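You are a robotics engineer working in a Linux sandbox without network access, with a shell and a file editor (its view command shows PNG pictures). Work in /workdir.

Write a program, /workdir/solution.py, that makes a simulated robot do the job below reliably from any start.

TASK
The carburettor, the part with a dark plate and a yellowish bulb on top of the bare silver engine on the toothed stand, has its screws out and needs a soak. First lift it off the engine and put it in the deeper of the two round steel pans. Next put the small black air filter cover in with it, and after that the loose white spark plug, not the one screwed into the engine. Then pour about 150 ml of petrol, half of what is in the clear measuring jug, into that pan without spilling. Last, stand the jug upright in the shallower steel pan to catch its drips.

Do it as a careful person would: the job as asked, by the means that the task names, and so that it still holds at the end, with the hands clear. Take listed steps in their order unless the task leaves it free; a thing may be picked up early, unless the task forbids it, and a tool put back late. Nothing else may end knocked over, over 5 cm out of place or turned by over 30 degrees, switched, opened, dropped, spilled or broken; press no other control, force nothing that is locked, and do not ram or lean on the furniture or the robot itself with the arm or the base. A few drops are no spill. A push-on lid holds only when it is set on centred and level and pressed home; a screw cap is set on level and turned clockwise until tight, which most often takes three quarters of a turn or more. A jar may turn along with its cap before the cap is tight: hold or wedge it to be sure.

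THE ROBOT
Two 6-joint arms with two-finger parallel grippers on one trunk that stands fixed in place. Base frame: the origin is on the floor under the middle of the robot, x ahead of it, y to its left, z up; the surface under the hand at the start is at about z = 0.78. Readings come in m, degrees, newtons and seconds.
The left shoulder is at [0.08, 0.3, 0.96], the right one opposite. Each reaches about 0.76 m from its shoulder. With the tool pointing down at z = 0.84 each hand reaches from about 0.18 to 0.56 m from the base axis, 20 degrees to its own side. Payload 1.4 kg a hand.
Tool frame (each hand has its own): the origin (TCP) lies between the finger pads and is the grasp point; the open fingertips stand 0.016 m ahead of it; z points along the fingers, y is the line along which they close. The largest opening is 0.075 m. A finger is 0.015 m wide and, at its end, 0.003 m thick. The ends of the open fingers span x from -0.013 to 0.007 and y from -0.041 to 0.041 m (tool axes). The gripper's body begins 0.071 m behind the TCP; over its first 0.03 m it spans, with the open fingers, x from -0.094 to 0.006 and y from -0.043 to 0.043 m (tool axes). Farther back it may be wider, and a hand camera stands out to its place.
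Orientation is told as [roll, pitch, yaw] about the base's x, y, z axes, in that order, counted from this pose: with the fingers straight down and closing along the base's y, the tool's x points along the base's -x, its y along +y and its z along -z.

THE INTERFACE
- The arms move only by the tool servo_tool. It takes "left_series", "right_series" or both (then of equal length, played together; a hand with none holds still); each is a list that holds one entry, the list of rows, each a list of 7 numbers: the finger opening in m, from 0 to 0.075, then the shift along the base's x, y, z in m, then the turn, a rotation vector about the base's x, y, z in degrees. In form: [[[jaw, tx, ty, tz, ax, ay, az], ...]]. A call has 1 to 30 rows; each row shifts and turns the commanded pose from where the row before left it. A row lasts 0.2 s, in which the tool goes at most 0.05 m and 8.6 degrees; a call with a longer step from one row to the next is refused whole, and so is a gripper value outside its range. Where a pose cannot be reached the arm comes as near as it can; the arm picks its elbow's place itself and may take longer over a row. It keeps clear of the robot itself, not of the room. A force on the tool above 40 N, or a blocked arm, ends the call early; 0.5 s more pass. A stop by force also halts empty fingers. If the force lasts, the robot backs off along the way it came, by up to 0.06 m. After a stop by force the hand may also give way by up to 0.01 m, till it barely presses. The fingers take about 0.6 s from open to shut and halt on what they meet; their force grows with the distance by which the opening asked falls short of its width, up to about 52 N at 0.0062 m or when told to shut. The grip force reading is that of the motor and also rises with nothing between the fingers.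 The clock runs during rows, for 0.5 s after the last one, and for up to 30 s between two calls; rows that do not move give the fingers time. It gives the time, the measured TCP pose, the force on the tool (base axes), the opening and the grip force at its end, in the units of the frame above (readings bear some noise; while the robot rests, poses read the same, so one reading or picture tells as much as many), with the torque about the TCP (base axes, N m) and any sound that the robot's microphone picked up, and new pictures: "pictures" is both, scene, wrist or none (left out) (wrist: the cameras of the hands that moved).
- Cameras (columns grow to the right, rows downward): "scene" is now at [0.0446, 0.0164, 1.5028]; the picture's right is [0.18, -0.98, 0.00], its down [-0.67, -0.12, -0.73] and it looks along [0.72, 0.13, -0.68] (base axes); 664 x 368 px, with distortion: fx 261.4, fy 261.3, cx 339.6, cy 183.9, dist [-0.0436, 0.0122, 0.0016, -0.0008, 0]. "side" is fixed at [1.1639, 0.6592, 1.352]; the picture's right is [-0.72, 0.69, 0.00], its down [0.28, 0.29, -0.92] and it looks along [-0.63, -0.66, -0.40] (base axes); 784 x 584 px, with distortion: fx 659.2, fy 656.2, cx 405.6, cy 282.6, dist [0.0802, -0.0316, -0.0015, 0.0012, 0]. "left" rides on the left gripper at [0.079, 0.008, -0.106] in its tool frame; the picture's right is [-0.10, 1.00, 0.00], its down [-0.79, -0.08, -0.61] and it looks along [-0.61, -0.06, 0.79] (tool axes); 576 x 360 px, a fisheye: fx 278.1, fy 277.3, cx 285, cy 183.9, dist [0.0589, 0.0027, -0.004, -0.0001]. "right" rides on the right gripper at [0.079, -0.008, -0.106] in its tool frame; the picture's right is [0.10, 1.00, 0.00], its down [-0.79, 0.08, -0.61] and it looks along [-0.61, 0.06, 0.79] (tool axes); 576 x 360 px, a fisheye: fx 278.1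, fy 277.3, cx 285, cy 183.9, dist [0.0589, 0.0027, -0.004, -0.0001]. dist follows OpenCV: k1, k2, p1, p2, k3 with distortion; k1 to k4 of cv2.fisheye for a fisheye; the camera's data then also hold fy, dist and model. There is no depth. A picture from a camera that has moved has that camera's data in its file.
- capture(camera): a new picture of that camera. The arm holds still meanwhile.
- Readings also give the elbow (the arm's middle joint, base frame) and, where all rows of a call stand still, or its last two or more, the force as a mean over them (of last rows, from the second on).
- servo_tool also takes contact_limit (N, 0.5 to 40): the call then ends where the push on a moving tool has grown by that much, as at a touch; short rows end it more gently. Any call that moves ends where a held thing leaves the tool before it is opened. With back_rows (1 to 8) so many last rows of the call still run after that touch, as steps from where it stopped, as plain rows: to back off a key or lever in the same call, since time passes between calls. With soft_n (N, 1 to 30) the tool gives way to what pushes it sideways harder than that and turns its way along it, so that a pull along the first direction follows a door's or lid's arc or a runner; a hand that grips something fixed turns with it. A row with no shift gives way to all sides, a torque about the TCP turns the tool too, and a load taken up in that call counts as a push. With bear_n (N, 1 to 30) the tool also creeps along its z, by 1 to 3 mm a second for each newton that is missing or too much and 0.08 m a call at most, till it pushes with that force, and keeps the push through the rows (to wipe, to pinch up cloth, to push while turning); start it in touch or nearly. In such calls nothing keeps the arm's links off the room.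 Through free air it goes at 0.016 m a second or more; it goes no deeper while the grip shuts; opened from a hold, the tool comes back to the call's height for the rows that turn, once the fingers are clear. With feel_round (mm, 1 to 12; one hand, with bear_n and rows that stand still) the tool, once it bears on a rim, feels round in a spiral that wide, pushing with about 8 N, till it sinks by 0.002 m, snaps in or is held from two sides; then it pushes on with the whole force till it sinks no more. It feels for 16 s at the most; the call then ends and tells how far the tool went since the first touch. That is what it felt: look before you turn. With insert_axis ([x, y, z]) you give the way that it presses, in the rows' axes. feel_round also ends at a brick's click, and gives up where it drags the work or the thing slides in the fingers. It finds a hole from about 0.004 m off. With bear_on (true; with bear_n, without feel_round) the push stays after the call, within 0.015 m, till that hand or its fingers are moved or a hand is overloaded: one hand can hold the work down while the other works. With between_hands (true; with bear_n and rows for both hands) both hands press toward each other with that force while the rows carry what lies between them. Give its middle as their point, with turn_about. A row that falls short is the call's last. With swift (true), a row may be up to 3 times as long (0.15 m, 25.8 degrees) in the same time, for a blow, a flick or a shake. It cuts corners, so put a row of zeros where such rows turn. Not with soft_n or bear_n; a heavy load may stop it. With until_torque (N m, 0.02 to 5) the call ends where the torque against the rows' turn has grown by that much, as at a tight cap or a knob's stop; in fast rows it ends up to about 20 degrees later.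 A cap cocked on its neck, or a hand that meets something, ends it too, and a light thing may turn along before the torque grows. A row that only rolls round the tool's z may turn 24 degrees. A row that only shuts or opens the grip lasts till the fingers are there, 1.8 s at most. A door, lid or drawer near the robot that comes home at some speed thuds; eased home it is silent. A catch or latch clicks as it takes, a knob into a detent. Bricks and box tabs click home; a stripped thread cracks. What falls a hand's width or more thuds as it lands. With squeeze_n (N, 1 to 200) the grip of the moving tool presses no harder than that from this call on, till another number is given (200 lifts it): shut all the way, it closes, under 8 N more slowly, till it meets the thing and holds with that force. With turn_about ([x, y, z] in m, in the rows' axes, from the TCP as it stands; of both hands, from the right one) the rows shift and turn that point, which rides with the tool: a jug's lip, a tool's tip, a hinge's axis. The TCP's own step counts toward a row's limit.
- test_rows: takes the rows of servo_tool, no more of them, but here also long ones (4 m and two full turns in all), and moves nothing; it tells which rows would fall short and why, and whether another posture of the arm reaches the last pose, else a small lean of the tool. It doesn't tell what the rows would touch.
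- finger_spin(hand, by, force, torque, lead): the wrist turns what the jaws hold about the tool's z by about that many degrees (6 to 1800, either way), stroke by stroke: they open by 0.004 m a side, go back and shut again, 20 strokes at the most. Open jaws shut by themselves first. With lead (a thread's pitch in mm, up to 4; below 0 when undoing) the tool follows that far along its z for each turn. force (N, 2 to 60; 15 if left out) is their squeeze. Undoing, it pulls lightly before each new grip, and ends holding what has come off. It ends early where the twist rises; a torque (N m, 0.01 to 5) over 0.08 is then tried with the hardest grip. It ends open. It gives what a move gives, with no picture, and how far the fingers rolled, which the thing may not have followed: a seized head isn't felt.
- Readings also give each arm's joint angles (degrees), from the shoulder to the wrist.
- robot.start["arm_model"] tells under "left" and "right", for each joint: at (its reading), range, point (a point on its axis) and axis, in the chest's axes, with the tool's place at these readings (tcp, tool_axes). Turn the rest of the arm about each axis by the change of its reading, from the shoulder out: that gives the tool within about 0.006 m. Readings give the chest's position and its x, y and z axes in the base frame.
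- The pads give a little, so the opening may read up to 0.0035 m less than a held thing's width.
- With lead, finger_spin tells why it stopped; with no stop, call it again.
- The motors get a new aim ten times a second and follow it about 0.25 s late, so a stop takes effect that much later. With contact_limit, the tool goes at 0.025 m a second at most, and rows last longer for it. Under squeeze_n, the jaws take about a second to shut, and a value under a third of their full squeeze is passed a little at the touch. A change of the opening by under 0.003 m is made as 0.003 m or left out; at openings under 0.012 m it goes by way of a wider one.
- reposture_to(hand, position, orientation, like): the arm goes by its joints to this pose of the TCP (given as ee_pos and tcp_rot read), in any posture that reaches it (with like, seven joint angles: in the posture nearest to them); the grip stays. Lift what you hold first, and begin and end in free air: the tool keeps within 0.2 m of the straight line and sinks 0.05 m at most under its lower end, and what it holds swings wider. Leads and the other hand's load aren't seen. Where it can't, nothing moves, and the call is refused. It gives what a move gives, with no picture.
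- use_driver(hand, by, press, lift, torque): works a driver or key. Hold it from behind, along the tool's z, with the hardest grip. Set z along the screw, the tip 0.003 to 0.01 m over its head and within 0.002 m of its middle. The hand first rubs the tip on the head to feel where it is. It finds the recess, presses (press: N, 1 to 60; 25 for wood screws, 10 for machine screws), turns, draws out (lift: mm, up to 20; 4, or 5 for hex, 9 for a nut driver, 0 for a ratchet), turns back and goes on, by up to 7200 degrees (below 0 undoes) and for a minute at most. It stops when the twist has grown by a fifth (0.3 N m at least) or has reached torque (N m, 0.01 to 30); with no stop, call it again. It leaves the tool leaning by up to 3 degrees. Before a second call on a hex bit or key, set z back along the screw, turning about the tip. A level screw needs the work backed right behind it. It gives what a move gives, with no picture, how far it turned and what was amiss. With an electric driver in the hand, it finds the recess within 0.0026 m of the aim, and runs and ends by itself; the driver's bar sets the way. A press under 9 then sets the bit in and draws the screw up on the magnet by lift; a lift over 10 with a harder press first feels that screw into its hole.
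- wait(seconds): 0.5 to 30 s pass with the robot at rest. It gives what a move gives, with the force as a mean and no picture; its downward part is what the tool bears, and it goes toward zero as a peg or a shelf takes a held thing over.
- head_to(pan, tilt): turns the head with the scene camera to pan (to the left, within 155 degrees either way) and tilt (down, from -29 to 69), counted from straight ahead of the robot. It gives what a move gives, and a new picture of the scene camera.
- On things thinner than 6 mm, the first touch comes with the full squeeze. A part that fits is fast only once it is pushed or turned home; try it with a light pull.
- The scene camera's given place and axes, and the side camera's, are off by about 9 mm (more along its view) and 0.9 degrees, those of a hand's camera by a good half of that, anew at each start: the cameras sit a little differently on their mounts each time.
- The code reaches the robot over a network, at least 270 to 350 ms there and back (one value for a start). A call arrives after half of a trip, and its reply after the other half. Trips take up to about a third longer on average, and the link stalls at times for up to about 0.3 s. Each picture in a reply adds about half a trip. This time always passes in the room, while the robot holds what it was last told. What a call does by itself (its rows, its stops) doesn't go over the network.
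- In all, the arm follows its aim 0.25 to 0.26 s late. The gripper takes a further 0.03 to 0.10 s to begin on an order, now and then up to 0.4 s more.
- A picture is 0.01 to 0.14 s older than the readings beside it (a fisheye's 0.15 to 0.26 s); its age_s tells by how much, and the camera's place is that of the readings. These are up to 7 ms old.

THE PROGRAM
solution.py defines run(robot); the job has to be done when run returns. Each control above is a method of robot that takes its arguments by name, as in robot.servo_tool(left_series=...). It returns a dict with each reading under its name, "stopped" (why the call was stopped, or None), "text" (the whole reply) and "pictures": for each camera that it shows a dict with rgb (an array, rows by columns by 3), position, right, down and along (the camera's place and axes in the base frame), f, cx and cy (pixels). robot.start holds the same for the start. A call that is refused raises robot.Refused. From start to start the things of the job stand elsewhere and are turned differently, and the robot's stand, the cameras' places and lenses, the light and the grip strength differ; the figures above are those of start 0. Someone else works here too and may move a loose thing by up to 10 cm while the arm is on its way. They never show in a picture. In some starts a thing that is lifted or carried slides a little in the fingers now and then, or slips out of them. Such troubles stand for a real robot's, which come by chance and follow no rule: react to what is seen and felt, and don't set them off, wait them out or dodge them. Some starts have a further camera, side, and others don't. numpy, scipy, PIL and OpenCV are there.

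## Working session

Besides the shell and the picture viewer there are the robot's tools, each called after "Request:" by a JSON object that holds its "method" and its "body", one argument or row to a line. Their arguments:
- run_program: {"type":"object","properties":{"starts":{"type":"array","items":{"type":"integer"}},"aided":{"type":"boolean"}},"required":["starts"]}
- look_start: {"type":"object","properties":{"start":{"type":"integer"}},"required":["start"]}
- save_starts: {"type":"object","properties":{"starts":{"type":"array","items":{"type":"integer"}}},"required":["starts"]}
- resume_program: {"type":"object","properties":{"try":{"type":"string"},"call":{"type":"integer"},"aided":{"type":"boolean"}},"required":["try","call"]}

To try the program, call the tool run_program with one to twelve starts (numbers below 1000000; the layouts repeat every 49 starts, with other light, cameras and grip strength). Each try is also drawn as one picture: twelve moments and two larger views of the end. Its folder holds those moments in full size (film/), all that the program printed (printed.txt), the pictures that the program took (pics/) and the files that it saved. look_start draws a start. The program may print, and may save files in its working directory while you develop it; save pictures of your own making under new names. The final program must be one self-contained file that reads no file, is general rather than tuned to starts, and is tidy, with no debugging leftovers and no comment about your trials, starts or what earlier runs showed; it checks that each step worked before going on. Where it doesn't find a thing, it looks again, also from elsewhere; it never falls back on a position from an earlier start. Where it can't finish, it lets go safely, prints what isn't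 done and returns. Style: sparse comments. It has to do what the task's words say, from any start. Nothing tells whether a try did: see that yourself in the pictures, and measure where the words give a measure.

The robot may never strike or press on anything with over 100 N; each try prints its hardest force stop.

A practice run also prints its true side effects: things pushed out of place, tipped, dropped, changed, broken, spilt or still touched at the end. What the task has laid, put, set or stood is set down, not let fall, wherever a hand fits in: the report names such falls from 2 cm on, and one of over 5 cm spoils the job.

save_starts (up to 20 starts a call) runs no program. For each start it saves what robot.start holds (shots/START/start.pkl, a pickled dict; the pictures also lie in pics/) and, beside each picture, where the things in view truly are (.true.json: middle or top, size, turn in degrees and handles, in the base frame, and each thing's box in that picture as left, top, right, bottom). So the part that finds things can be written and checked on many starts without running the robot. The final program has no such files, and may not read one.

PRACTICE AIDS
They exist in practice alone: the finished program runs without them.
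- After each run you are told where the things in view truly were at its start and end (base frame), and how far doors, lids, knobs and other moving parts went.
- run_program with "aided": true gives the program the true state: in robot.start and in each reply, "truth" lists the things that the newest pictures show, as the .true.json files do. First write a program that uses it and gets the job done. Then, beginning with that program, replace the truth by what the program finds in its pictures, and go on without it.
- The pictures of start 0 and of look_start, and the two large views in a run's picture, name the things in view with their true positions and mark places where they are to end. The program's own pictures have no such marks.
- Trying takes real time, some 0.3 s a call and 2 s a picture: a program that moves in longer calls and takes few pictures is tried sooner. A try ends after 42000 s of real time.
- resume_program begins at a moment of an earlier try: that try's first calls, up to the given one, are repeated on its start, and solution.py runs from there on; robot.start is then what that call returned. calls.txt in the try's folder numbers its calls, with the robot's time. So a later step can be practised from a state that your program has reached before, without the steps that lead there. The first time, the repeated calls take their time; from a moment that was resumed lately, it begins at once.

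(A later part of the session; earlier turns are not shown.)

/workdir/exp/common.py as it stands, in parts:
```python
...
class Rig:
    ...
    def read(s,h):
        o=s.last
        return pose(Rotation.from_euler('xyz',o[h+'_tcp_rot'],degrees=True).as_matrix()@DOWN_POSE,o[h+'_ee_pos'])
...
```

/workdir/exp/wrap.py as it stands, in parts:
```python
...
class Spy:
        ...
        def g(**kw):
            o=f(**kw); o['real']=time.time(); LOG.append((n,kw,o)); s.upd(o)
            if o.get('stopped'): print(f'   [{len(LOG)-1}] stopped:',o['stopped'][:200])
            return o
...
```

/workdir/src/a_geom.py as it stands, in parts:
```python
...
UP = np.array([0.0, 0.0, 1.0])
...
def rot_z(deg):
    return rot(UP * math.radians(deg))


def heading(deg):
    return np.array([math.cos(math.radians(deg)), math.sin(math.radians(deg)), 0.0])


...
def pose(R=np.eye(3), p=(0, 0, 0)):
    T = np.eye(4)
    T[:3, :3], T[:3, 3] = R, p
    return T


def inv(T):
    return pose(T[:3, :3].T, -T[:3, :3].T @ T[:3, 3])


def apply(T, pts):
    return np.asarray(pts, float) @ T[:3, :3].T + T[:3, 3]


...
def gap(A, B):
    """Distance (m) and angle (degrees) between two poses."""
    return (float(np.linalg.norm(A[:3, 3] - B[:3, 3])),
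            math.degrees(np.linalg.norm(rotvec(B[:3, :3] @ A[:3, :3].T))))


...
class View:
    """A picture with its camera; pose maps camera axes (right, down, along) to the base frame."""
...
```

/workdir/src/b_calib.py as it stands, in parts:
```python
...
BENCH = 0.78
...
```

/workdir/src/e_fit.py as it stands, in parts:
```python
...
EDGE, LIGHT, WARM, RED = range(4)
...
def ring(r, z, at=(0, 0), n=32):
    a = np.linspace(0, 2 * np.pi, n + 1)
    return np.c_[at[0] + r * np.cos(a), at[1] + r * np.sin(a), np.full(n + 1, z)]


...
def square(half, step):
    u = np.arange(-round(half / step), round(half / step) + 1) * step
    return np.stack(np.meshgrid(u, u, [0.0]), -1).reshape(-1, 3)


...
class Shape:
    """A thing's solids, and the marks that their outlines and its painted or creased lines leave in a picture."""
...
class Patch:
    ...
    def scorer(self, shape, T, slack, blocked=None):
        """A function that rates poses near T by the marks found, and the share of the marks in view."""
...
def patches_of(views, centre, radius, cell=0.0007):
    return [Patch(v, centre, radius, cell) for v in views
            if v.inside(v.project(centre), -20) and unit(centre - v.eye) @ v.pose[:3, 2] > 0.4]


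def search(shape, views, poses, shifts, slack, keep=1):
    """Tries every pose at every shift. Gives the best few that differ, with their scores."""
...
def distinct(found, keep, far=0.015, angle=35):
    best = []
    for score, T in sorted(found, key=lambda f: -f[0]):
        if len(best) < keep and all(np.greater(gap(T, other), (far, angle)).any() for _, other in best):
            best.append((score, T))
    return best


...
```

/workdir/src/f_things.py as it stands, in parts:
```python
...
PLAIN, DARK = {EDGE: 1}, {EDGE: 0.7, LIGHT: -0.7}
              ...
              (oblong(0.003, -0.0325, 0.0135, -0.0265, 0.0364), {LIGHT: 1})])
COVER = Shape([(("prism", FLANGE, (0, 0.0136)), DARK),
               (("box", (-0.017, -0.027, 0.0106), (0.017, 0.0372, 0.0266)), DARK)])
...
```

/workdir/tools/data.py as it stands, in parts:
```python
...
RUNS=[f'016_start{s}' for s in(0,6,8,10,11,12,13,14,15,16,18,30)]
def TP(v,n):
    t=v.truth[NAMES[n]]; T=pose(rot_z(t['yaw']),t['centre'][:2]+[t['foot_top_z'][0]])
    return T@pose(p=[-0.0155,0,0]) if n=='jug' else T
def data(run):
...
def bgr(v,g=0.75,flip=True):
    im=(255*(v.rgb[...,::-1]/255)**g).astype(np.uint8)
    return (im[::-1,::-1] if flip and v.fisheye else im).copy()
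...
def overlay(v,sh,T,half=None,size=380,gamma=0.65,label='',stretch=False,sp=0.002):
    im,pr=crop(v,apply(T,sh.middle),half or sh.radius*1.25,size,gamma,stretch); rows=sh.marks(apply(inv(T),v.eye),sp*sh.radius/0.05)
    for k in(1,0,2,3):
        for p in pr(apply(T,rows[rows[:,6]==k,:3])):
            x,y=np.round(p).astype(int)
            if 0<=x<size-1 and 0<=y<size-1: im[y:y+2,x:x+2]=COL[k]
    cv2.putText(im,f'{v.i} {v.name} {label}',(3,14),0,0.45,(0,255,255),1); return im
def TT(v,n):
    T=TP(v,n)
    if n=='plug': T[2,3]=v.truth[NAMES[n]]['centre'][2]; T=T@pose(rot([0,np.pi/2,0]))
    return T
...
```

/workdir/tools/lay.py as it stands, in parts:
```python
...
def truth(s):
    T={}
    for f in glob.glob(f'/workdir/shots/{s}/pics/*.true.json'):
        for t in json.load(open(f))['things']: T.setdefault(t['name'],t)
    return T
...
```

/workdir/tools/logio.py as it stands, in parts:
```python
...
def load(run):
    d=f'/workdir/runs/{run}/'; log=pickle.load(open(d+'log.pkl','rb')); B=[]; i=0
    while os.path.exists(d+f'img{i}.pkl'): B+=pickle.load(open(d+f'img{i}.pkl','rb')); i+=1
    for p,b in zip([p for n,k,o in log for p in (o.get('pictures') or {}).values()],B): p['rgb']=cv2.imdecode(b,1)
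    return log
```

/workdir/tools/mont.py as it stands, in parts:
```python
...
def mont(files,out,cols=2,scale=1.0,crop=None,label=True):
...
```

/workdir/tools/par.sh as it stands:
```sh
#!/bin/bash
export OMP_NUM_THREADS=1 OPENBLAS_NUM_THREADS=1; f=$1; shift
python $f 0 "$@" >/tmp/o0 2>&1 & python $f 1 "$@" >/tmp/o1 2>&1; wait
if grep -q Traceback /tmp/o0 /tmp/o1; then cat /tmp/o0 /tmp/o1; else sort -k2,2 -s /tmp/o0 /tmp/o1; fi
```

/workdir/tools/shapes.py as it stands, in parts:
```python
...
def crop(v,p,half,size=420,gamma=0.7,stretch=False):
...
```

```bash
cd /workdir; ls /tmp/*.py 2>/dev/null; cat tools/tcal.py tools/shapes.py tools/dev.py tools/fake.py tools/lay.py tools/learn.py tools/logio.py
```

```text
/tmp/a.py
/tmp/g.py
import logio
from dev import *
from b_calib import *
def readpose(o,h): return pose(Rotation.from_euler('xyz',o[h+'_tcp_rot'],degrees=True).as_matrix()@DOWN_POSE,o[h+'_ee_pos'])
def mkshot(o,h): return Shot(o['pictures'][h],h,np.radians(o[h+'_joint angles'])[Kinematics.JOINTS],readpose(o,h),o[h+'_width'])
def setup(run):
    log=logio.load(run); st=log[0][2]
    chains={h:Kinematics(st['arm_model'][h],pose(np.array(st['chest axes']).T,st['chest position'])) for h in SIDES}
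    ov=View([o for n,k,o in log if n=='head_to'][0]['pictures']['scene'])
    return log,Calibration(chains,ov)
def show(c):
    print('head',np.degrees(c.head[:3]).round(2),(c.head[3:]*1e3).round(1))
    for h in SIDES:
        x=c.arm[h]; print(h,'off',np.degrees(x[:6]).round(1),'base',(x[6:9]*1e3).round(1),'mount',np.degrees(x[9:12]).round(1),(x[12:15]*1e3).round(1),'give',np.degrees(x[15:]).round(2), 'tiperr',(c.shots[h][0].project(TIP_APEX,c.mount[h]@twist(x[9:15]))-c.tips[h]).ravel().round(1) if h in c.tips else None)
if __name__=='__main__':
  for run in sys.argv[2:]:
    log,c=setup(run); N=int(sys.argv[1])
    S={h:[mkshot(o,h) for n,k,o in log[1:] if h in (o.get('pictures') or {})] for h in SIDES}
    for h in SIDES: c.shots[h]=S[h][:N]
    t=time.time(); print(run,c.solve(),time.time()-t); show(c)
    for h in SIDES:
        E=[];G=[]
        for v in S[h][N:]:
            c.link(v,0.002,0.012); G.append(c.refine(v,3)); E.append(np.r_[np.degrees(v.own[:3]),v.own[3:]*1e3])
        if E: print(h,'held-out rms',np.sqrt(np.mean(np.square(E),0)).round(2),G)
    mont([np.where(S[h][0].clear(0)[...,None]>0,S[h][0].rgb,S[h][0].rgb//2+np.uint8([0,80,0]))[...,::-1] for h in SIDES],'v/a.png',2)
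import logio
from tcal import *
from d_plan import *
def loadrun(run):
    f=f'runs/{run}/shots.pkl'
    if os.path.exists(f): return pickle.load(open(f,'rb'))
    log,c=setup(run); notes=pickle.load(open(f'runs/{run}/notes.pkl','rb'))
    S=[];T={}; tr=[]
    for n,k,o in log:
        for t in o.get('truth') or []: T[t['name']]=t
        tr.append(dict(T))
    for n,i in notes:
        o=dict(next(l[2] for l in log[i::-1] if 'left_ee_pos' in l[2])); o['pictures']=log[i][2]['pictures']; h=list(o['pictures'])[0]
        v=mkshot(o,h); v.name=n; v.truth=tr[i]; v.i=i; S.append(v)
        if n=='survey': c.shots[h].append(v)
    c.solve()
    for v in S:
        if v.name!='survey': c.link(v,0.002,0.012); v.good=c.refine(v)
    c.maps={}; c.place(c.overview)
    pickle.dump((c,S),open(f,'wb')); return c,S
def crop(v,p,half,size=420,gamma=0.7,stretch=False):
    z=unit(p-v.eye); x=unit(np.cross(z,UP)); y=np.cross(z,x); f=size/2/(half/np.linalg.norm(p-v.eye))
    R=np.array([x,y,z]).T; u=(np.arange(size)-size/2)/f
    P=np.dstack(np.meshgrid(u,u)+(np.ones((size,size)),))@R.T+v.eye
    im=sample(v.rgb,v.project(P),cv2.INTER_CUBIC).astype(np.float32)
    if stretch: lo,hi=np.percentile(im,[8,92]); im=np.clip((im-lo)/(hi-lo)*200+30,0,255)
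    im=(255*(im/255)**gamma).astype(np.uint8)[...,::-1].copy()
    def pr(Q):
        l=(np.asarray(Q)-v.eye)@R; return l[...,:2]/l[...,2:]*f+size/2
    return im,pr
def draw(im,px,col=(0,255,0),closed=True,dots=False):
    if dots:
        for p in px: cv2.circle(im,tuple(np.round(p).astype(int)),1,col,-1)
    else: cv2.polylines(im,[np.round(px*8).astype(np.int32)],closed,col,1,cv2.LINE_AA,3)
def tpose(t,z=None): return pose(rot_z(t['yaw']),t['centre'][:2]+[t['foot_top_z'][0] if z is None else z])
def circle(r,z,n=48,c=(0,0)): a=np.linspace(0,2*np.pi,n,endpoint=False); return np.c_[c[0]+r*np.cos(a),c[1]+r*np.sin(a),np.full(n,z)]
if __name__=='__main__':
    for run in sys.argv[1:]:
        c,S=loadrun(run); show(c); print([getattr(v,'good',None) for v in S if v.name!='survey'])
import sys,os,pickle,json,glob
sys.path.insert(0,'/workdir/src'); sys.path.insert(0,'/workdir/tools')
from a_geom import *
from mont import mont
from lay import truth
np.set_printoptions(precision=4,suppress=True,linewidth=170)
Z=0.78
X0,X1,Y0,Y1=0.33,1.75,-1.3,0.95     # room frame = base frame of start 0
def room_offset(T):
    c=T['sprocket engine stand']['centre'] if 'sprocket engine stand' in T else None
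    return np.array([round((0.557-c[0])/0.05)*0.05,round((0.165-c[1])/0.05)*0.05,0])
def grid(res):
    xs=np.arange(X1,X0,-res); ys=np.arange(Y1,Y0,-res)
    return np.stack(list(np.meshgrid(xs,ys,indexing='ij'))+[np.full((len(xs),len(ys)),Z)],-1)
def ortho(v,G,off=0,mask=None):
    P=G-off
    px=v.project(P).astype(np.float32)
    im=cv2.remap(v.rgb,px[...,0],px[...,1],cv2.INTER_CUBIC)
    loc=(P-v.eye)@v.pose[:3,:3]
    ok=v.inside(px)&(loc[...,2]>0.3*np.linalg.norm(loc,axis=-1))
    if mask is not None: ok&=cv2.remap(mask.astype(np.uint8),px[...,0],px[...,1],cv2.INTER_NEAREST)>0
    return im,ok
def feat(im,ok,s0=1.0,s1=5):
    L=np.log(im.astype(np.float32)+12); w=ok.astype(np.float32)
    F=np.dstack([L.mean(2),1.5*(L[...,0]-L[...,2])])
    b=lambda a,s: cv2.GaussianBlur(a*w[...,None],(0,0),s)/np.maximum(cv2.GaussianBlur(w,(0,0),s),1e-3)[...,None]
    D=(b(F,s0)-b(F,s1))*w[...,None]
    e=np.sqrt(cv2.GaussianBlur((D**2).sum(2),(0,0),s1))+0.01
    return (D/e[...,None]).astype(np.float32)
def match(F,ok,M,mok,half,search,step,thr=0.45):
    out=[]
    H,W=ok.shape; m=half+search
    for i in range(m,H-m,step):
        for j in range(m,W-m,step):
            if not(ok[i,j] and mok[i,j]) or ok[i-half:i+half+1,j-half:j+half+1].mean()<0.85: continue
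            r=cv2.matchTemplate(M[i-m:i+m+1,j-m:j+m+1],F[i-half:i+half+1,j-half:j+half+1],cv2.TM_CCORR_NORMED)
            _,mx,_,(b,a)=cv2.minMaxLoc(r)
            if mx<thr or not(0<a<2*search and 0<b<2*search): continue
            da=(r[a-1,b]-r[a+1,b])/(2*(r[a-1,b]+r[a+1,b]-2*mx)-1e-9); db=(r[a,b-1]-r[a,b+1])/(2*(r[a,b-1]+r[a,b+1]-2*mx)-1e-9)
            out.append((i,j,i+a-search+da,j+b-search+db,mx))
    return np.array(out).reshape(-1,5)
def fitpose(v,P,px,scales=(12,5,2,1,0.6)):
    T0=v.pose.copy(); x=np.zeros(6)
    mk=lambda x: pose(rot(x[:3])@T0[:3,:3],T0[:3,3]+x[3:])
    for sc in scales:
        x=optimize.least_squares(lambda x:(v.project(P,mk(x))-px).ravel(),x,loss='cauchy',f_scale=sc,x_scale=0.01,max_nfev=25).x
    v.pose=mk(x); e=np.linalg.norm(v.project(P)-px,axis=1)
    return e
def align(v,G,res,M,mok,off,mask=None,half=14,search=12,step=14,thr=0.45,scales=(12,5,2,1,0.6)):
    im,ok=ortho(v,G,off,mask); m=match(feat(im,ok),ok,M,mok,half,search,step,thr)
    if len(m)<10: return np.array([99.])
    w=lambda i,j: np.stack([X1-i*res,Y1-j*res,np.full(len(i),Z)],-1)-off
    return fitpose(v,w(m[:,2],m[:,3]),v.project(w(m[:,0],m[:,1])),scales)
from shapes import *
_st=pickle.load(open('shots/1/start.pkl','rb'))
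CH={h:Kinematics(_st['arm_model'][h],pose(np.array(_st['chest axes']).T,_st['chest position'])) for h in SIDES}
class FakeArm: pass
def fake(h,jaw=0.075,c=None):
    c=c or Calibration(CH,None)
    a=FakeArm(); a.cal=c; a.side=h; a.chain=c.chains[h]; a.jaw=jaw; a.foot=a.chain.points[0]; a.held=None; a.q=a.chain.at; return a
STARTS=sorted(int(x) for x in os.listdir('shots'))
def aided_world(TRUTH):
    w=World(); P=lambda n,z=None: pose(rot_z(TRUTH[n]['yaw']),TRUTH[n]['centre'][:2]+[BENCH])
    w.things['engine']=(P('carburettor'),[('box',(-0.062,-0.105,0.14),(0.07,0.075,0.27)),('box',(-0.04,-0.055,0.25),(0.05,0.055,0.29)),('box',(0,0,0.17),(0.03,0.11,0.205)),('drum',0.12,(0,0.145)),('box',(-0.15,-0.04,0.15),(-0.05,0.08,0.25))])
    w.things['tin']=(P('steel wash tin'),[('wall',(0.0735,0.003),(0.080,0.055),0.004)])
    w.things['dish']=(P('screw dish'),[('wall',(0.067,0.003),(0.073,0.040),0.002)])
    return w
import json,glob,os,pickle,numpy as np
def truth(s):
    T={}
    for f in glob.glob(f'/workdir/shots/{s}/pics/*.true.json'):
        for t in json.load(open(f))['things']: T.setdefault(t['name'],t)
    return T
if __name__=='__main__':
  names=set()
  for s in sorted(int(x) for x in os.listdir('shots')):
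    T=truth(s); names|=set(T)
    st=pickle.load(open(f'shots/{s}/start.pkl','rb'))
    o=f"{s:2d} {'S' if 'side' in st['pictures'] else ' '} "
    for n in ['carburettor','sprocket engine stand','steel wash tin','air filter cover','new spark plug','measuring jug','screw dish']:
        t=T.get(n)
        o+= (f"{n.split()[-1][:4]} {t['centre'][0]:.2f},{t['centre'][1]:+.2f} {t['yaw']:+4.0f}|" if t else f"{n.split()[-1][:4]} ---------------|")
    print(o, T['steel wash tin']['foot_top_z'][0], st['left_ee_pos'][2], st['chest position'])
  print(names)
from data import *
def learn(build,P,items,rounds=3,steps=(0.002,0.001,0.0005),slacks=(0.002,0.0012,0.001)):
    """items: [views,T,shift,turn]"""
    P=dict(P)
    for rd in range(rounds):
        sh=build(**P); pp=[]
        for it in items:
            if len(it)==4: it.append(it[1])
            s,it[4]=fit(sh,it[0],it[1],it[2],it[3]); pp+=[(p,it[4]) for p in patches_of(it[0],apply(it[4],sh.middle),sh.radius+0.01) if p.far<0.4]
        def ev(P):
            sh=build(**P); return np.mean([p.scorer(sh,T,slacks[rd])[0](T[None])[0] for p,T in pp])
        b=ev(P); b0=b
        for k in P:
            lo,hi=ev({**P,k:P[k]-steps[rd]}),ev({**P,k:P[k]+steps[rd]})
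            d=(hi-lo)/(2*(2*b-lo-hi)) if 2*b>lo+hi else np.sign(hi-lo); P[k]=round(P[k]+float(np.clip(d,-1.3,1.3))*steps[rd],4); b=ev(P)
        print(rd,len(pp),round(b0,3),round(b,3),P,flush=True)
    return P
import pickle,os,cv2
def load(run):
    d=f'/workdir/runs/{run}/'; log=pickle.load(open(d+'log.pkl','rb')); B=[]; i=0
    while os.path.exists(d+f'img{i}.pkl'): B+=pickle.load(open(d+f'img{i}.pkl','rb')); i+=1
    for p,b in zip([p for n,k,o in log for p in (o.get('pictures') or {}).values()],B): p['rgb']=cv2.imdecode(b,1)
    return log
```

```bash
cd /workdir; cat > /tmp/a.py <<'E'
import sys; sys.path[:0]=['/workdir/tools','/workdir/src']
from data import *
ims=[]
for run in RUNS:
    c,S=data(run); v=c.overview; T=TP(v,'carb'); T[2,3]=0.78
    im,pr=crop(v,apply(T,[0,0,0.16]),0.17,size=390,gamma=0.8); ims.append(im)
mont(ims,'v/a.png',4)
cv2.imwrite('v/b.png',cv2.resize(bgr(v),None,fx=2,fy=2))
E
python /tmp/a.py
```

```text
(no output)
```

View /workdir/v/a.png

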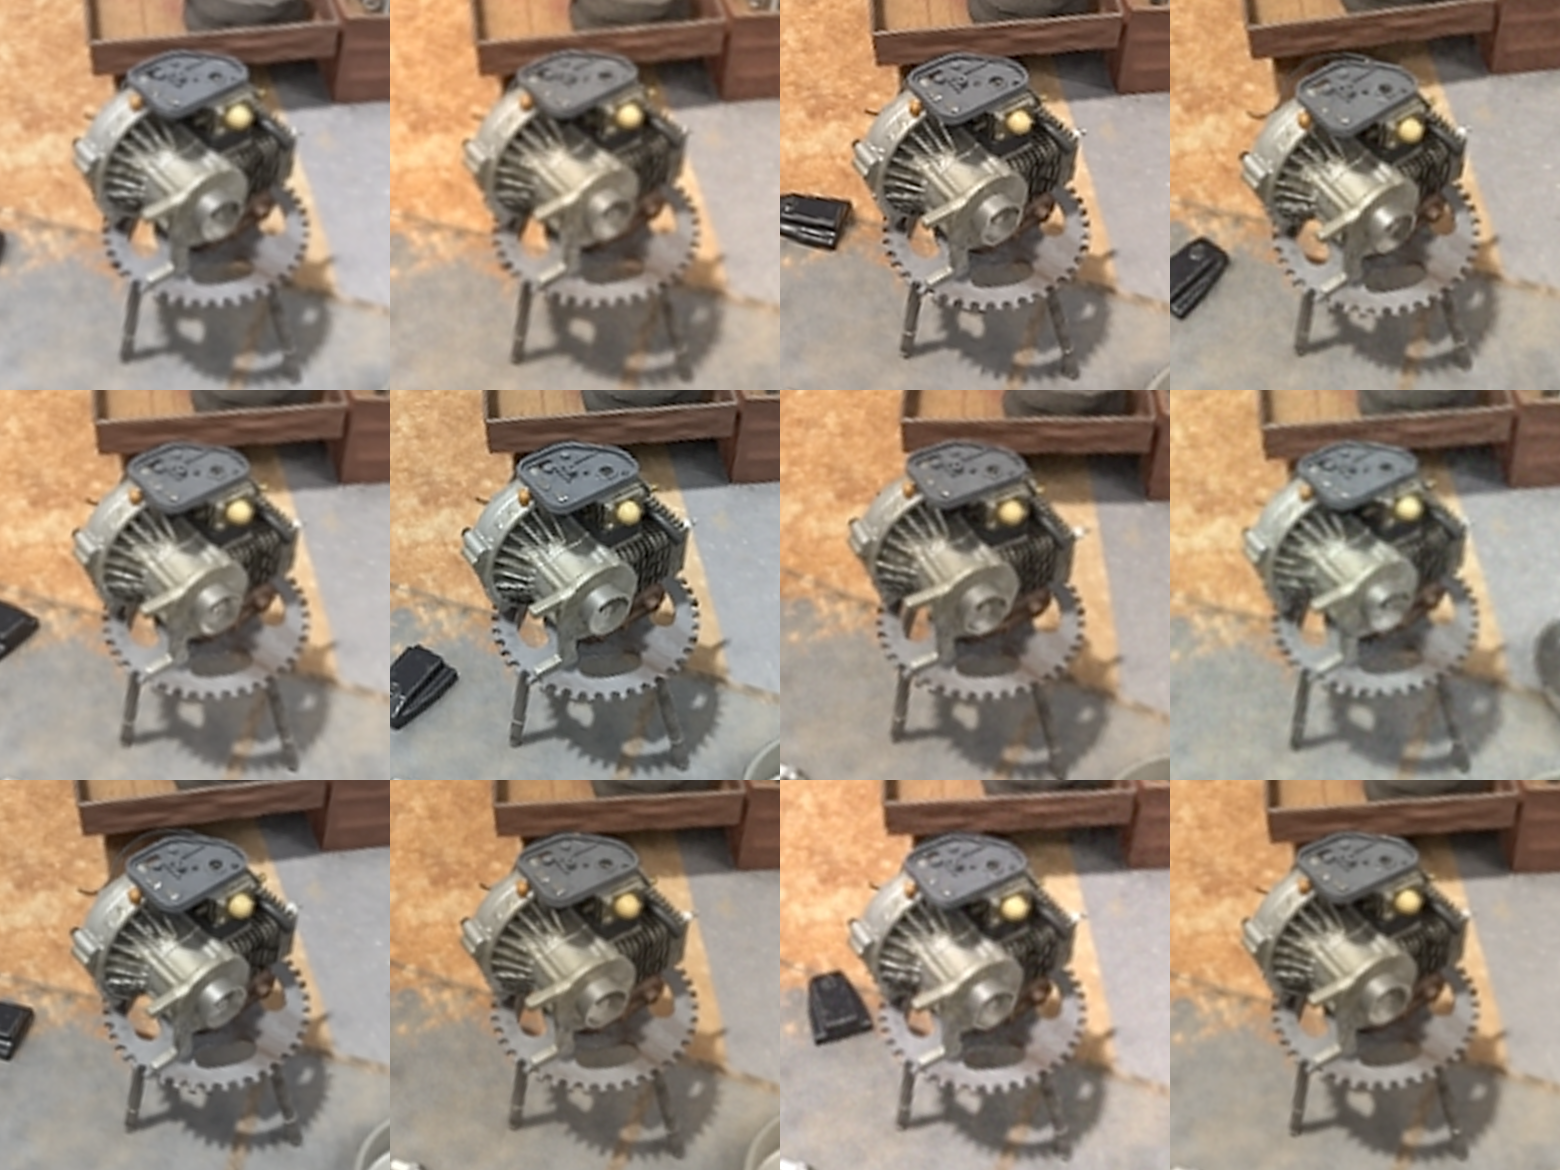

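View /workdir/v/b.png

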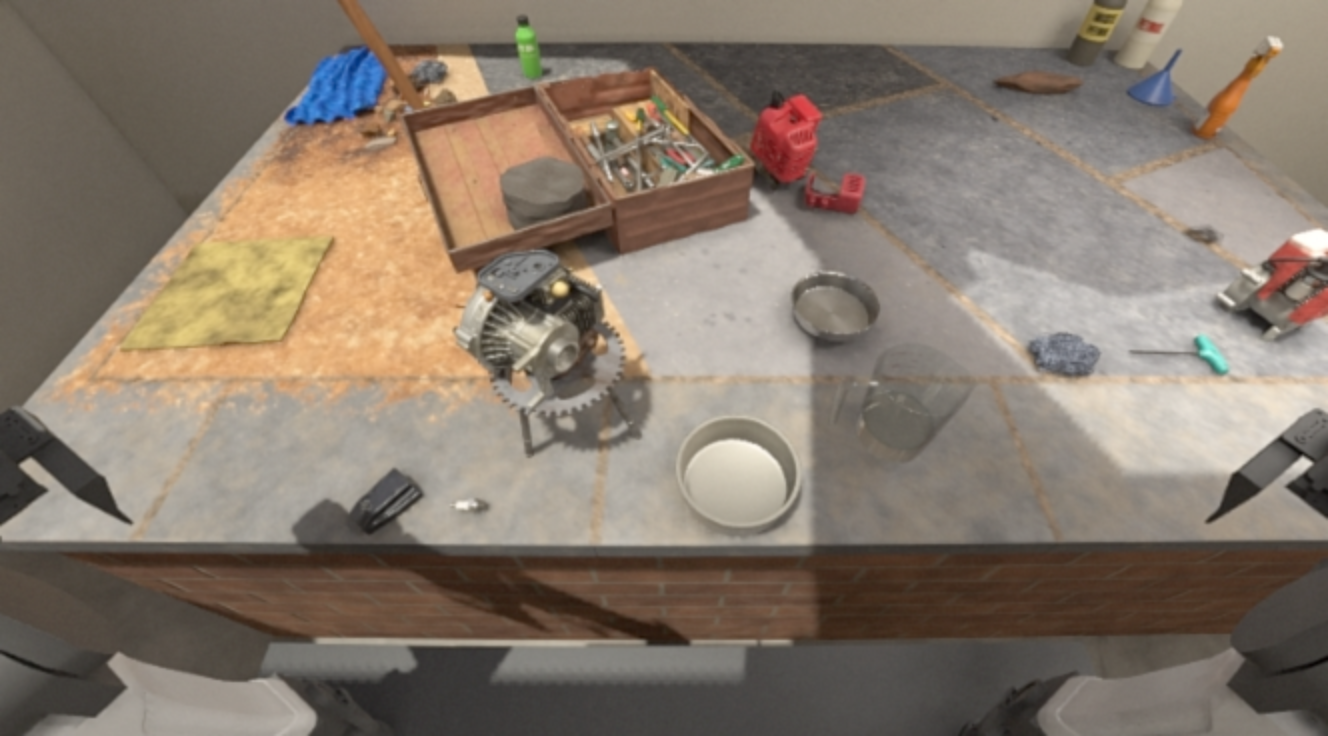

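```bash
cat /tmp/g.py
```

```text
import sys; sys.path.insert(0,'/workdir/tools')
from learn import *
cv2.setNumThreads(1)
def scan(sh,V,rest,yaws,keep):
    F=[]
    for x in np.arange(0.3,0.9,0.16):
        for y in np.arange(-0.56,0.6,0.16):
            for d in square(0.04,0.08*0.999)[:0].tolist()+[(0,0,0)]:
                F+=search(sh,V,[pose(rot_z(a),[x+dx,y+dy,BENCH])@rest for a in yaws for dx in(-0.0,) for dy in(0.0,)],square(0.08,0.003),0.003,2)
    return distinct(F,keep,0.03,999)
BULB=Shape([(("rod",(0,0,0),(0,0,0.001),0.0084),{WARM:1,LIGHT:0.5})])
fmt=lambda F,T0:[f"{s:.2f}({gap(T,T0)[0]*1e3:.0f},{gap(T,T0)[1]:.0f})" for s,T in F]
for s in sorted(int(x) for x in os.listdir('shots'))[int(sys.argv[1])::2]:
    v=View(pickle.load(open(f'shots/{s}/start.pkl','rb'))['pictures']['scene']); v.truth=truth(s); V=[v]
    t=time.process_time(); T0=TT(v,'carb'); b=pose(p=[0.035,0.015,0.0165])
    F=scan(BULB,V[:1],pose(p=[0,0,0.2675]),[0],4); G=[]
    for sc,T in F: G+=[(a+sc/2,U) for a,U in search(CARB,V[:1],[T@pose(rot_z(a))@inv(b) for a in range(0,360,8)],square(0.004,0.002),0.003,2)]
    G=distinct(G,4)
    print(s,'carb',*fmt(F[:2],T0@b),'|',*fmt(G[:2],T0),round(time.process_time()-t,1),flush=True)
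```

```bash
cd /workdir; cat > /tmp/g.py <<'E'
import sys; sys.path.insert(0,'/workdir/tools')
from learn import *
cv2.setNumThreads(1)
def scan(sh,V,rest,yaws,keep):
    F=[]
    for x in np.arange(0.3,0.8,0.16):
        for y in np.arange(-0.24,0.6,0.16):
            F+=search(sh,V,[pose(rot_z(a),[x,y,BENCH])@rest for a in yaws],square(0.08,0.003),0.003,2)
    F=[f for f in F if np.hypot(*(f[1][:2,3]-(0.08,0.3)))<0.65]
    return distinct(F,keep,0.03,999)
BULB=Shape([(("rod",(0,0,0),(0,0,0.001),0.0084),{WARM:1,LIGHT:0.5})])
fmt=lambda F,T0:[f"{s:.2f}({gap(T,T0)[0]*1e3:.0f},{gap(T,T0)[1]:.0f})" for s,T in F]
def views():
    for s in sorted(int(x) for x in os.listdir('shots'))[int(sys.argv[1])::2]:
        v=View(pickle.load(open(f'shots/{s}/start.pkl','rb'))['pictures']['scene']); v.truth=truth(s); yield s,v
    for r in RUNS[int(sys.argv[1])::2]:
        c,S=data(r); v=c.overview; v.pose=v.told; yield r,v
for s,v in views():
    V=[v]
    t=time.process_time(); T0=TT(v,'carb'); b=pose(p=[0.035,0.015,0.0165])
    F=scan(BULB,V[:1],pose(p=[0,0,0.2675]),[0],4); G=[]
    for sc,T in F: G+=[(a+sc/2,U) for a,U in search(CARB,V[:1],[T@pose(rot_z(a))@inv(b) for a in range(0,360,8)],square(0.004,0.002),0.003,2)]
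    G=distinct(G,4)
    print(s,'carb',*fmt(F[:2],T0@b),'|',*fmt(G[:2],T0),round(time.process_time()-t,1),flush=True)
E
tools/par.sh /tmp/g.py
```

```text
0 carb 0.45(10,125) 0.36(102,125) | 0.43(73,123) 0.40(143,61) 2.3
2 carb 0.61(15,125) 0.38(170,125) | 0.56(14,3) 0.46(79,123) 2.4
4 carb 0.52(19,125) 0.45(171,125) | 0.48(15,3) 0.41(45,45) 2.1
6 carb 0.49(13,125) 0.37(463,125) | 0.49(67,131) 0.44(7,3) 2.1
8 carb 0.60(15,125) 0.35(159,125) | 0.56(13,3) 0.47(79,123) 2.2
10 carb 0.57(3,125) 0.48(153,125) | 0.55(2,3) 0.43(32,45) 2.0
12 carb 0.57(11,125) 0.32(192,125) | 0.53(9,3) 0.48(63,123) 2.2
14 carb 0.50(13,125) 0.34(176,125) | 0.46(63,131) 0.43(12,3) 2.1
16 carb 0.56(0,125) 0.34(163,125) | 0.50(3,3) 0.43(29,45) 1.7
18 carb 0.54(3,125) 0.37(167,125) | 0.49(7,3) 0.40(57,115) 2.1
20 carb 0.55(9,125) 0.48(193,125) | 0.47(12,3) 0.47(58,123) 2.1
23 carb 0.51(10,125) 0.39(175,125) | 0.49(13,3) 0.39(30,37) 2.1
25 carb 0.55(30,125) 0.37(200,125) | 0.53(30,3) 0.43(89,117) 1.9
27 carb 0.54(13,125) 0.34(231,125) | 0.48(9,3) 0.46(69,139) 1.9
29 carb 0.58(2,125) 0.37(110,125) | 0.55(6,3) 0.46(64,115) 2.2
31 carb 0.54(7,125) 0.39(187,125) | 0.50(9,3) 0.46(64,115) 2.4
33 carb 0.54(14,125) 0.38(171,125) | 0.53(14,3) 0.42(38,53) 2.4
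35 carb 0.53(19,125) 0.39(200,125) | 0.48(51,123) 0.45(22,3) 2.4
37 carb 0.52(20,125) 0.44(178,125) | 0.48(19,3) 0.42(81,123) 1.6
39 carb 0.63(12,125) 0.39(180,125) | 0.56(13,3) 0.48(61,107) 1.5
016_start0 carb 0.48(10,125) 0.40(112,125) | 0.47(74,131) 0.42(148,61) 1.5
016_start8 carb 0.58(15,125) 0.34(499,125) | 0.53(15,3) 0.46(82,131) 1.4
016_start11 carb 0.55(13,125) 0.33(500,125) | 0.49(11,3) 0.46(73,123) 1.3
016_start13 carb 0.51(20,125) 0.36(119,125) | 0.49(18,11) 0.42(62,123) 1.3
016_start15 carb 0.56(12,125) 0.30(215,125) | 0.47(11,5) 0.42(74,147) 1.4
016_start18 carb 0.52(3,125) 0.33(132,125) | 0.46(7,3) 0.40(26,37) 2.0
1 carb 0.52(25,125) 0.48(178,125) | 0.49(23,3) 0.39(51,45) 1.8
3 carb 0.58(13,125) 0.35(171,125) | 0.57(13,3) 0.43(36,45) 1.7
5 carb 0.57(10,125) 0.45(170,125) | 0.59(9,3) 0.46(32,53) 1.9
7 carb 0.54(13,125) 0.47(149,125) | 0.50(13,3) 0.41(33,45) 2.1
9 carb 0.53(6,125) 0.32(183,125) | 0.49(10,3) 0.45(57,123) 2.1
11 carb 0.57(14,125) 0.28(300,125) | 0.53(13,3) 0.45(74,123) 2.1
13 carb 0.53(15,125) 0.38(123,125) | 0.49(14,3) 0.43(57,123) 2.0
15 carb 0.60(10,125) 0.48(150,125) | 0.55(12,3) 0.46(21,45) 1.9
17 carb 0.60(22,125) 0.31(195,125) | 0.53(25,3) 0.46(60,123) 2.1
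19 carb 0.50(6,125) 0.46(172,125) | 0.51(11,3) 0.41(172,93) 1.9
21 carb 0.58(18,125) 0.47(113,125) | 0.52(19,3) 0.48(47,123) 2.2
24 carb 0.59(3,125) 0.37(152,125) | 0.55(5,3) 0.43(26,45) 2.3
26 carb 0.59(3,125) 0.39(161,125) | 0.55(3,3) 0.44(65,115) 2.2
28 carb 0.49(12,125) 0.40(112,125) | 0.46(12,3) 0.41(58,123) 1.9
30 carb 0.51(6,125) 0.30(237,125) | 0.43(5,3) 0.42(65,115) 2.0
32 carb 0.48(7,125) 0.45(114,125) | 0.41(5,3) 0.40(59,123) 1.5
34 carb 0.52(9,125) 0.41(43,125) | 0.47(14,11) 0.44(63,123) 1.9
36 carb 0.58(24,125) 0.38(123,125) | 0.52(24,3) 0.44(71,115) 2.2
38 carb 0.45(6,125) 0.41(101,125) | 0.47(62,123) 0.43(7,3) 2.0
016_start6 carb 0.51(13,125) 0.32(529,125) | 0.50(66,131) 0.45(9,3) 1.9
016_start10 carb 0.51(3,125) 0.32(509,125) | 0.45(1,3) 0.42(70,147) 1.3
016_start12 carb 0.60(11,125) 0.30(184,125) | 0.56(9,3) 0.47(63,123) 1.4
016_start14 carb 0.47(14,125) 0.38(526,125) | 0.44(10,3) 0.43(519,11) 1.3
016_start16 carb 0.56(0,125) 0.30(111,125) | 0.51(3,3) 0.43(29,45) 1.5
016_start30 carb 0.52(9,125) 0.35(517,125) | 0.48(5,3) 0.42(61,123) 1.4
```

```bash
cd /workdir; cat > /tmp/a.py <<'E'
import sys; sys.path[:0]=['/workdir/tools','/workdir/src']
from learn import *
def build(cx,cy,r0,r1,a,rl,rd,zd,rd2,ux,uy,uz,ur):
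    c=np.array([cx,cy,0]); A=a*1000+np.arange(4)*90
    parts=[(("rod",c+heading(k)*r0+UP*0.125,c+heading(k)*r1+UP*0.006,rl),{EDGE:1,LIGHT:-1}) for k in A]
    parts+=[(("drum",0.085,(0.125,0.134)),{}),(("box",(-0.055,-0.075,0.14),(0.05,0.065,0.235)),{}),(("rod",(ux,uy,uz),(ux+0.001,uy,uz),ur),{LIGHT:1})]
    return Shape(parts,[(ring(rd,zd,c[:2]),{EDGE:1}),(ring(rd2,zd,c[:2]),{LIGHT:1})])
P=dict(cx=0.01,cy=0.001,r0=0.065,r1=0.11,a=-0.010,rl=0.007,rd=0.088,rd2=0.088,zd=0.138,ux=0.045,uy=-0.033,uz=0.2,ur=0.028)
items=[]
for run in RUNS[::2]:
    c,S=data(run); v=c.overview; T=TP(v,'carb'); T[2,3]=0.78
    items.append([[v],T,0.0005,0.1])
sh=build(**P); ims=[overlay(it[0][0],sh,it[1],size=500,sp=0.001) for it in items[:3]]
def ev(P,sl):
    sh=build(**P); return np.mean([p.scorer(sh,T,sl)[0](T[None])[0] for p,T in pp])
pp=[(p,it[1]) for it in items for p in patches_of(it[0],apply(it[1],sh.middle),sh.radius+0.01)]
for sl,st in((0.005,0.005),(0.004,0.003),(0.003,0.002),(0.002,0.001)):
    b=ev(P,sl)
    for k in P:
        lo,hi=ev({**P,k:P[k]-st},sl),ev({**P,k:P[k]+st},sl)
        d=(hi-lo)/(2*(2*b-lo-hi)) if 2*b>lo+hi else np.sign(hi-lo); P[k]=round(P[k]+float(np.clip(d,-1.3,1.3))*st,4); b=ev(P,sl)
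    print(b,P)
sh=build(**P); ims+=[overlay(it[0][0],sh,it[1],size=500,sp=0.001) for it in items[:3]]
mont(ims,'v/a.png',3)
E
python /tmp/a.py
```

```text
0.14407054 {'cx': 0.0127, 'cy': 0.0011, 'r0': 0.06, 'r1': 0.115, 'a': -0.015, 'rl': 0.0135, 'rd': 0.0891, 'rd2': 0.0872, 'zd': 0.136, 'ux': 0.044, 'uy': -0.0329, 'uz': 0.1989, 'ur': 0.026}
0.16918148 {'cx': 0.0122, 'cy': 0.0018, 'r0': 0.0567, 'r1': 0.1145, 'a': -0.018, 'rl': 0.0174, 'rd': 0.0885, 'rd2': 0.0858, 'zd': 0.1349, 'ux': 0.046, 'uy': -0.0355, 'uz': 0.1997, 'ur': 0.0251}
0.19691826 {'cx': 0.0123, 'cy': 0.0007, 'r0': 0.0547, 'r1': 0.1119, 'a': -0.02, 'rl': 0.0176, 'rd': 0.0867, 'rd2': 0.0853, 'zd': 0.1346, 'ux': 0.0471, 'uy': -0.0353, 'uz': 0.1993, 'ur': 0.0242}
0.19771905 {'cx': 0.0129, 'cy': 0.0009, 'r0': 0.0541, 'r1': 0.1123, 'a': -0.0213, 'rl': 0.0174, 'rd': 0.0859, 'rd2': 0.0852, 'zd': 0.134, 'ux': 0.0471, 'uy': -0.0366, 'uz': 0.199, 'ur': 0.0243}
```

View /workdir/v/a.png

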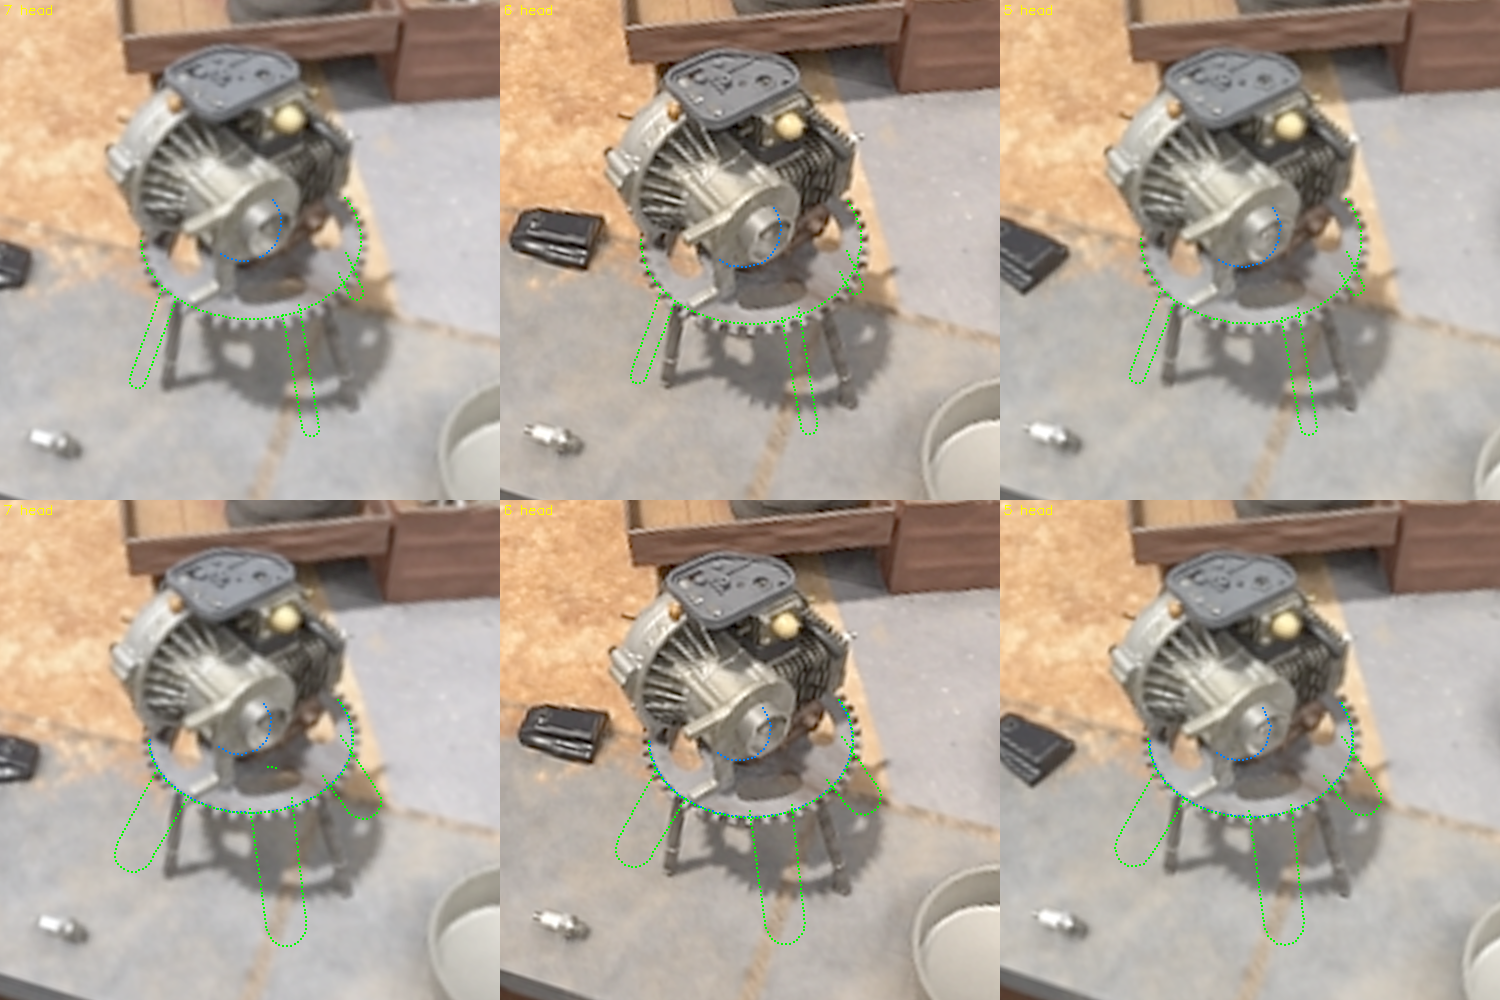

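```bash
cd /workdir; sed -i 's/r1=0.11,a=-0.010/r1=0.10,a=0.014/; s/(("drum",0.085,(0.125,0.134)),{})/(("drum",0.092,(0.128,0.132)),{})/' /tmp/a.py; sed -i 's/ims=\[overlay(it\[0\]\[0\],sh,it\[1\],size=500,sp=0.001) for it in items\[:3\]\]/ims=[]/' /tmp/a.py; python /tmp/a.py
```

```text
0.2215432 {'cx': 0.0147, 'cy': 0.0018, 'r0': 0.0627, 'r1': 0.1065, 'a': 0.0097, 'rl': 0.002, 'rd': 0.0879, 'rd2': 0.086, 'zd': 0.1363, 'ux': 0.0431, 'uy': -0.038, 'uz': 0.2, 'ur': 0.027}
0.27731788 {'cx': 0.0108, 'cy': 0.0016, 'r0': 0.0666, 'r1': 0.1104, 'a': 0.0096, 'rl': 0.0059, 'rd': 0.0892, 'rd2': 0.0873, 'zd': 0.1346, 'ux': 0.0444, 'uy': -0.0355, 'uz': 0.1999, 'ur': 0.0258}
0.3196886 {'cx': 0.0093, 'cy': 0.0031, 'r0': 0.0686, 'r1': 0.1124, 'a': 0.0093, 'rl': 0.0052, 'rd': 0.0896, 'rd2': 0.0875, 'zd': 0.1333, 'ux': 0.0443, 'uy': -0.036, 'uz': 0.1991, 'ur': 0.0258}
0.29742113 {'cx': 0.0091, 'cy': 0.0036, 'r0': 0.0699, 'r1': 0.1134, 'a': 0.0092, 'rl': 0.0053, 'rd': 0.0895, 'rd2': 0.0874, 'zd': 0.1322, 'ux': 0.0452, 'uy': -0.0356, 'uz': 0.1987, 'ur': 0.0248}
```

View /workdir/v/a.png

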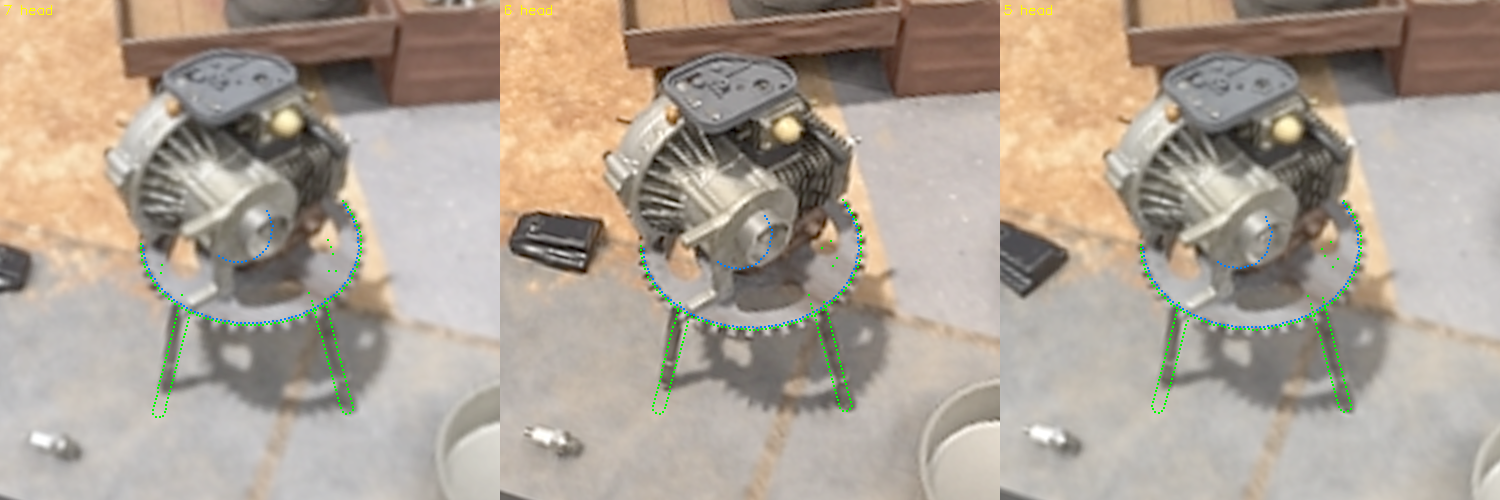

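```bash
cd /workdir; python - <<'E'
s=open('src/f_things.py').read()
s=s.replace('''COVER = Shape(''','''BULB = Shape([(("rod", (0, 0, 0), (0, 0, 0.001), 0.0084), {WARM: 1, LIGHT: 0.5})])
BULB_AT, SEAT = np.array([0.035, 0.015, 0.0165]), 0.251
ON_ENGINE = pose(p=(-0.010, -0.003, SEAT))
ENGINE = Shape([(("rod", heading(a) * 0.07 + UP * 0.12, heading(a) * 0.102 + UP * 0.005, 0.0055), DARK)
                for a in (11, 101, 191, 281)]
               + [(("drum", 0.094, (0.127, 0.133)), {}),
                  (("box", (-0.071, -0.091, 0.14), (0.048, 0.069, 0.243)), {}),
                  (("box", (-0.055, -0.063, 0.14), (0.04, -0.025, 0.266)), {}),
                  (("rod", (0.006, 0.057, 0.19), (0.006, 0.097, 0.19), 0.012), {}),
                  (("rod", (-0.031, 0.067, 0.238), (-0.108, 0.028, 0.228), 0.008), {}),
                  (("rod", (-0.108, 0.028, 0.228), (-0.154, -0.028, 0.164), 0.008), {})],
               [(ring(0.0885, 0.1335), {EDGE: 1, LIGHT: 1})])
COVER = Shape(''')
open('src/f_things.py','w').write(s)
s=open('/tmp/g.py').read()
s=s.replace("square(0.004,0.002),0.003,2)]\n","square(0.004,0.002),0.003,3)]\n    G=[(a+search(ENGINE,V,[U@pose(rot_z(d))@inv(ON_ENGINE) for d in(-6,0,6)],square(0.008,0.002),0.004)[0][0],U) for a,U in G]\n")
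s=s.replace("*fmt(F[:2],T0@b),'|',","")
open('/tmp/g.py','w').write(s)
E
tools/par.sh /tmp/g.py | paste - -
```

```text
0 carb 0.68(11,3) 0.54(143,61) 3.1	2 carb 0.89(14,3) 0.53(26,45) 3.6
4 carb 0.78(15,3) 0.51(326,77) 2.7	6 carb 0.71(7,3) 0.52(77,117) 3.3
8 carb 0.89(13,3) 0.54(75,117) 3.9	10 carb 0.86(2,3) 0.50(32,45) 2.6
12 carb 0.84(9,3) 0.53(46,53) 2.5	14 carb 0.75(12,3) 0.50(63,131) 2.1
16 carb 0.82(3,3) 0.53(65,125) 2.4	18 carb 0.78(7,3) 0.50(59,117) 2.9
20 carb 0.79(12,3) 0.67(216,155) 3.1	23 carb 0.79(13,3) 0.48(66,149) 3.3
25 carb 0.86(30,3) 0.56(236,155) 3.3	27 carb 0.75(9,3) 0.46(57,115) 3.0
29 carb 0.91(6,3) 0.53(64,115) 3.1	31 carb 0.82(9,3) 0.52(64,115) 2.1
33 carb 0.84(14,3) 0.50(38,53) 2.1	35 carb 0.75(22,3) 0.52(212,163) 2.5
37 carb 0.80(19,3) 0.47(81,109) 2.9	39 carb 0.82(13,3) 0.54(61,107) 3.3
016_start0 carb 0.74(8,3) 0.46(74,131) 2.7	016_start8 carb 0.88(15,3) 0.51(82,131) 3.0
016_start11 carb 0.81(11,3) 0.53(73,117) 2.8	016_start13 carb 0.83(18,11) 0.47(53,53) 2.8
016_start15 carb 0.71(11,5) 0.47(17,37) 3.1	016_start18 carb 0.78(7,3) 0.50(158,85) 2.1
1 carb 0.74(23,3) 0.48(51,45) 3.0	3 carb 0.87(13,3) 0.55(36,45) 3.4
5 carb 0.92(9,3) 0.57(32,53) 2.7	7 carb 0.78(13,3) 0.51(33,45) 3.2
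9 carb 0.81(10,3) 0.49(57,123) 2.6	11 carb 0.84(13,3) 0.52(44,53) 2.1
13 carb 0.85(14,3) 0.48(49,53) 2.6	15 carb 0.82(12,3) 0.53(73,115) 2.7
17 carb 0.84(25,3) 0.56(203,155) 2.3	19 carb 0.85(11,3) 0.48(33,53) 2.3
21 carb 0.84(19,3) 0.53(37,53) 3.4	24 carb 0.88(5,3) 0.56(62,125) 3.3
26 carb 0.84(3,3) 0.52(34,53) 3.3	28 carb 0.77(12,3) 0.50(241,163) 2.8
30 carb 0.73(5,3) 0.50(218,155) 3.4	32 carb 0.70(5,3) 0.44(59,123) 2.2
34 carb 0.80(14,11) 0.52(28,53) 1.9	36 carb 0.88(24,3) 0.50(56,53) 2.7
38 carb 0.75(7,3) 0.51(62,123) 2.7	016_start6 carb 0.78(9,3) 0.54(66,131) 2.9
016_start10 carb 0.75(1,3) 0.47(230,155) 2.7	016_start12 carb 0.90(9,3) 0.52(63,123) 2.5
016_start14 carb 0.73(10,3) 0.51(74,117) 1.9	016_start16 carb 0.83(3,3) 0.54(65,125) 2.9
016_start30 carb 0.80(5,3) 0.51(247,101) 2.9	
```

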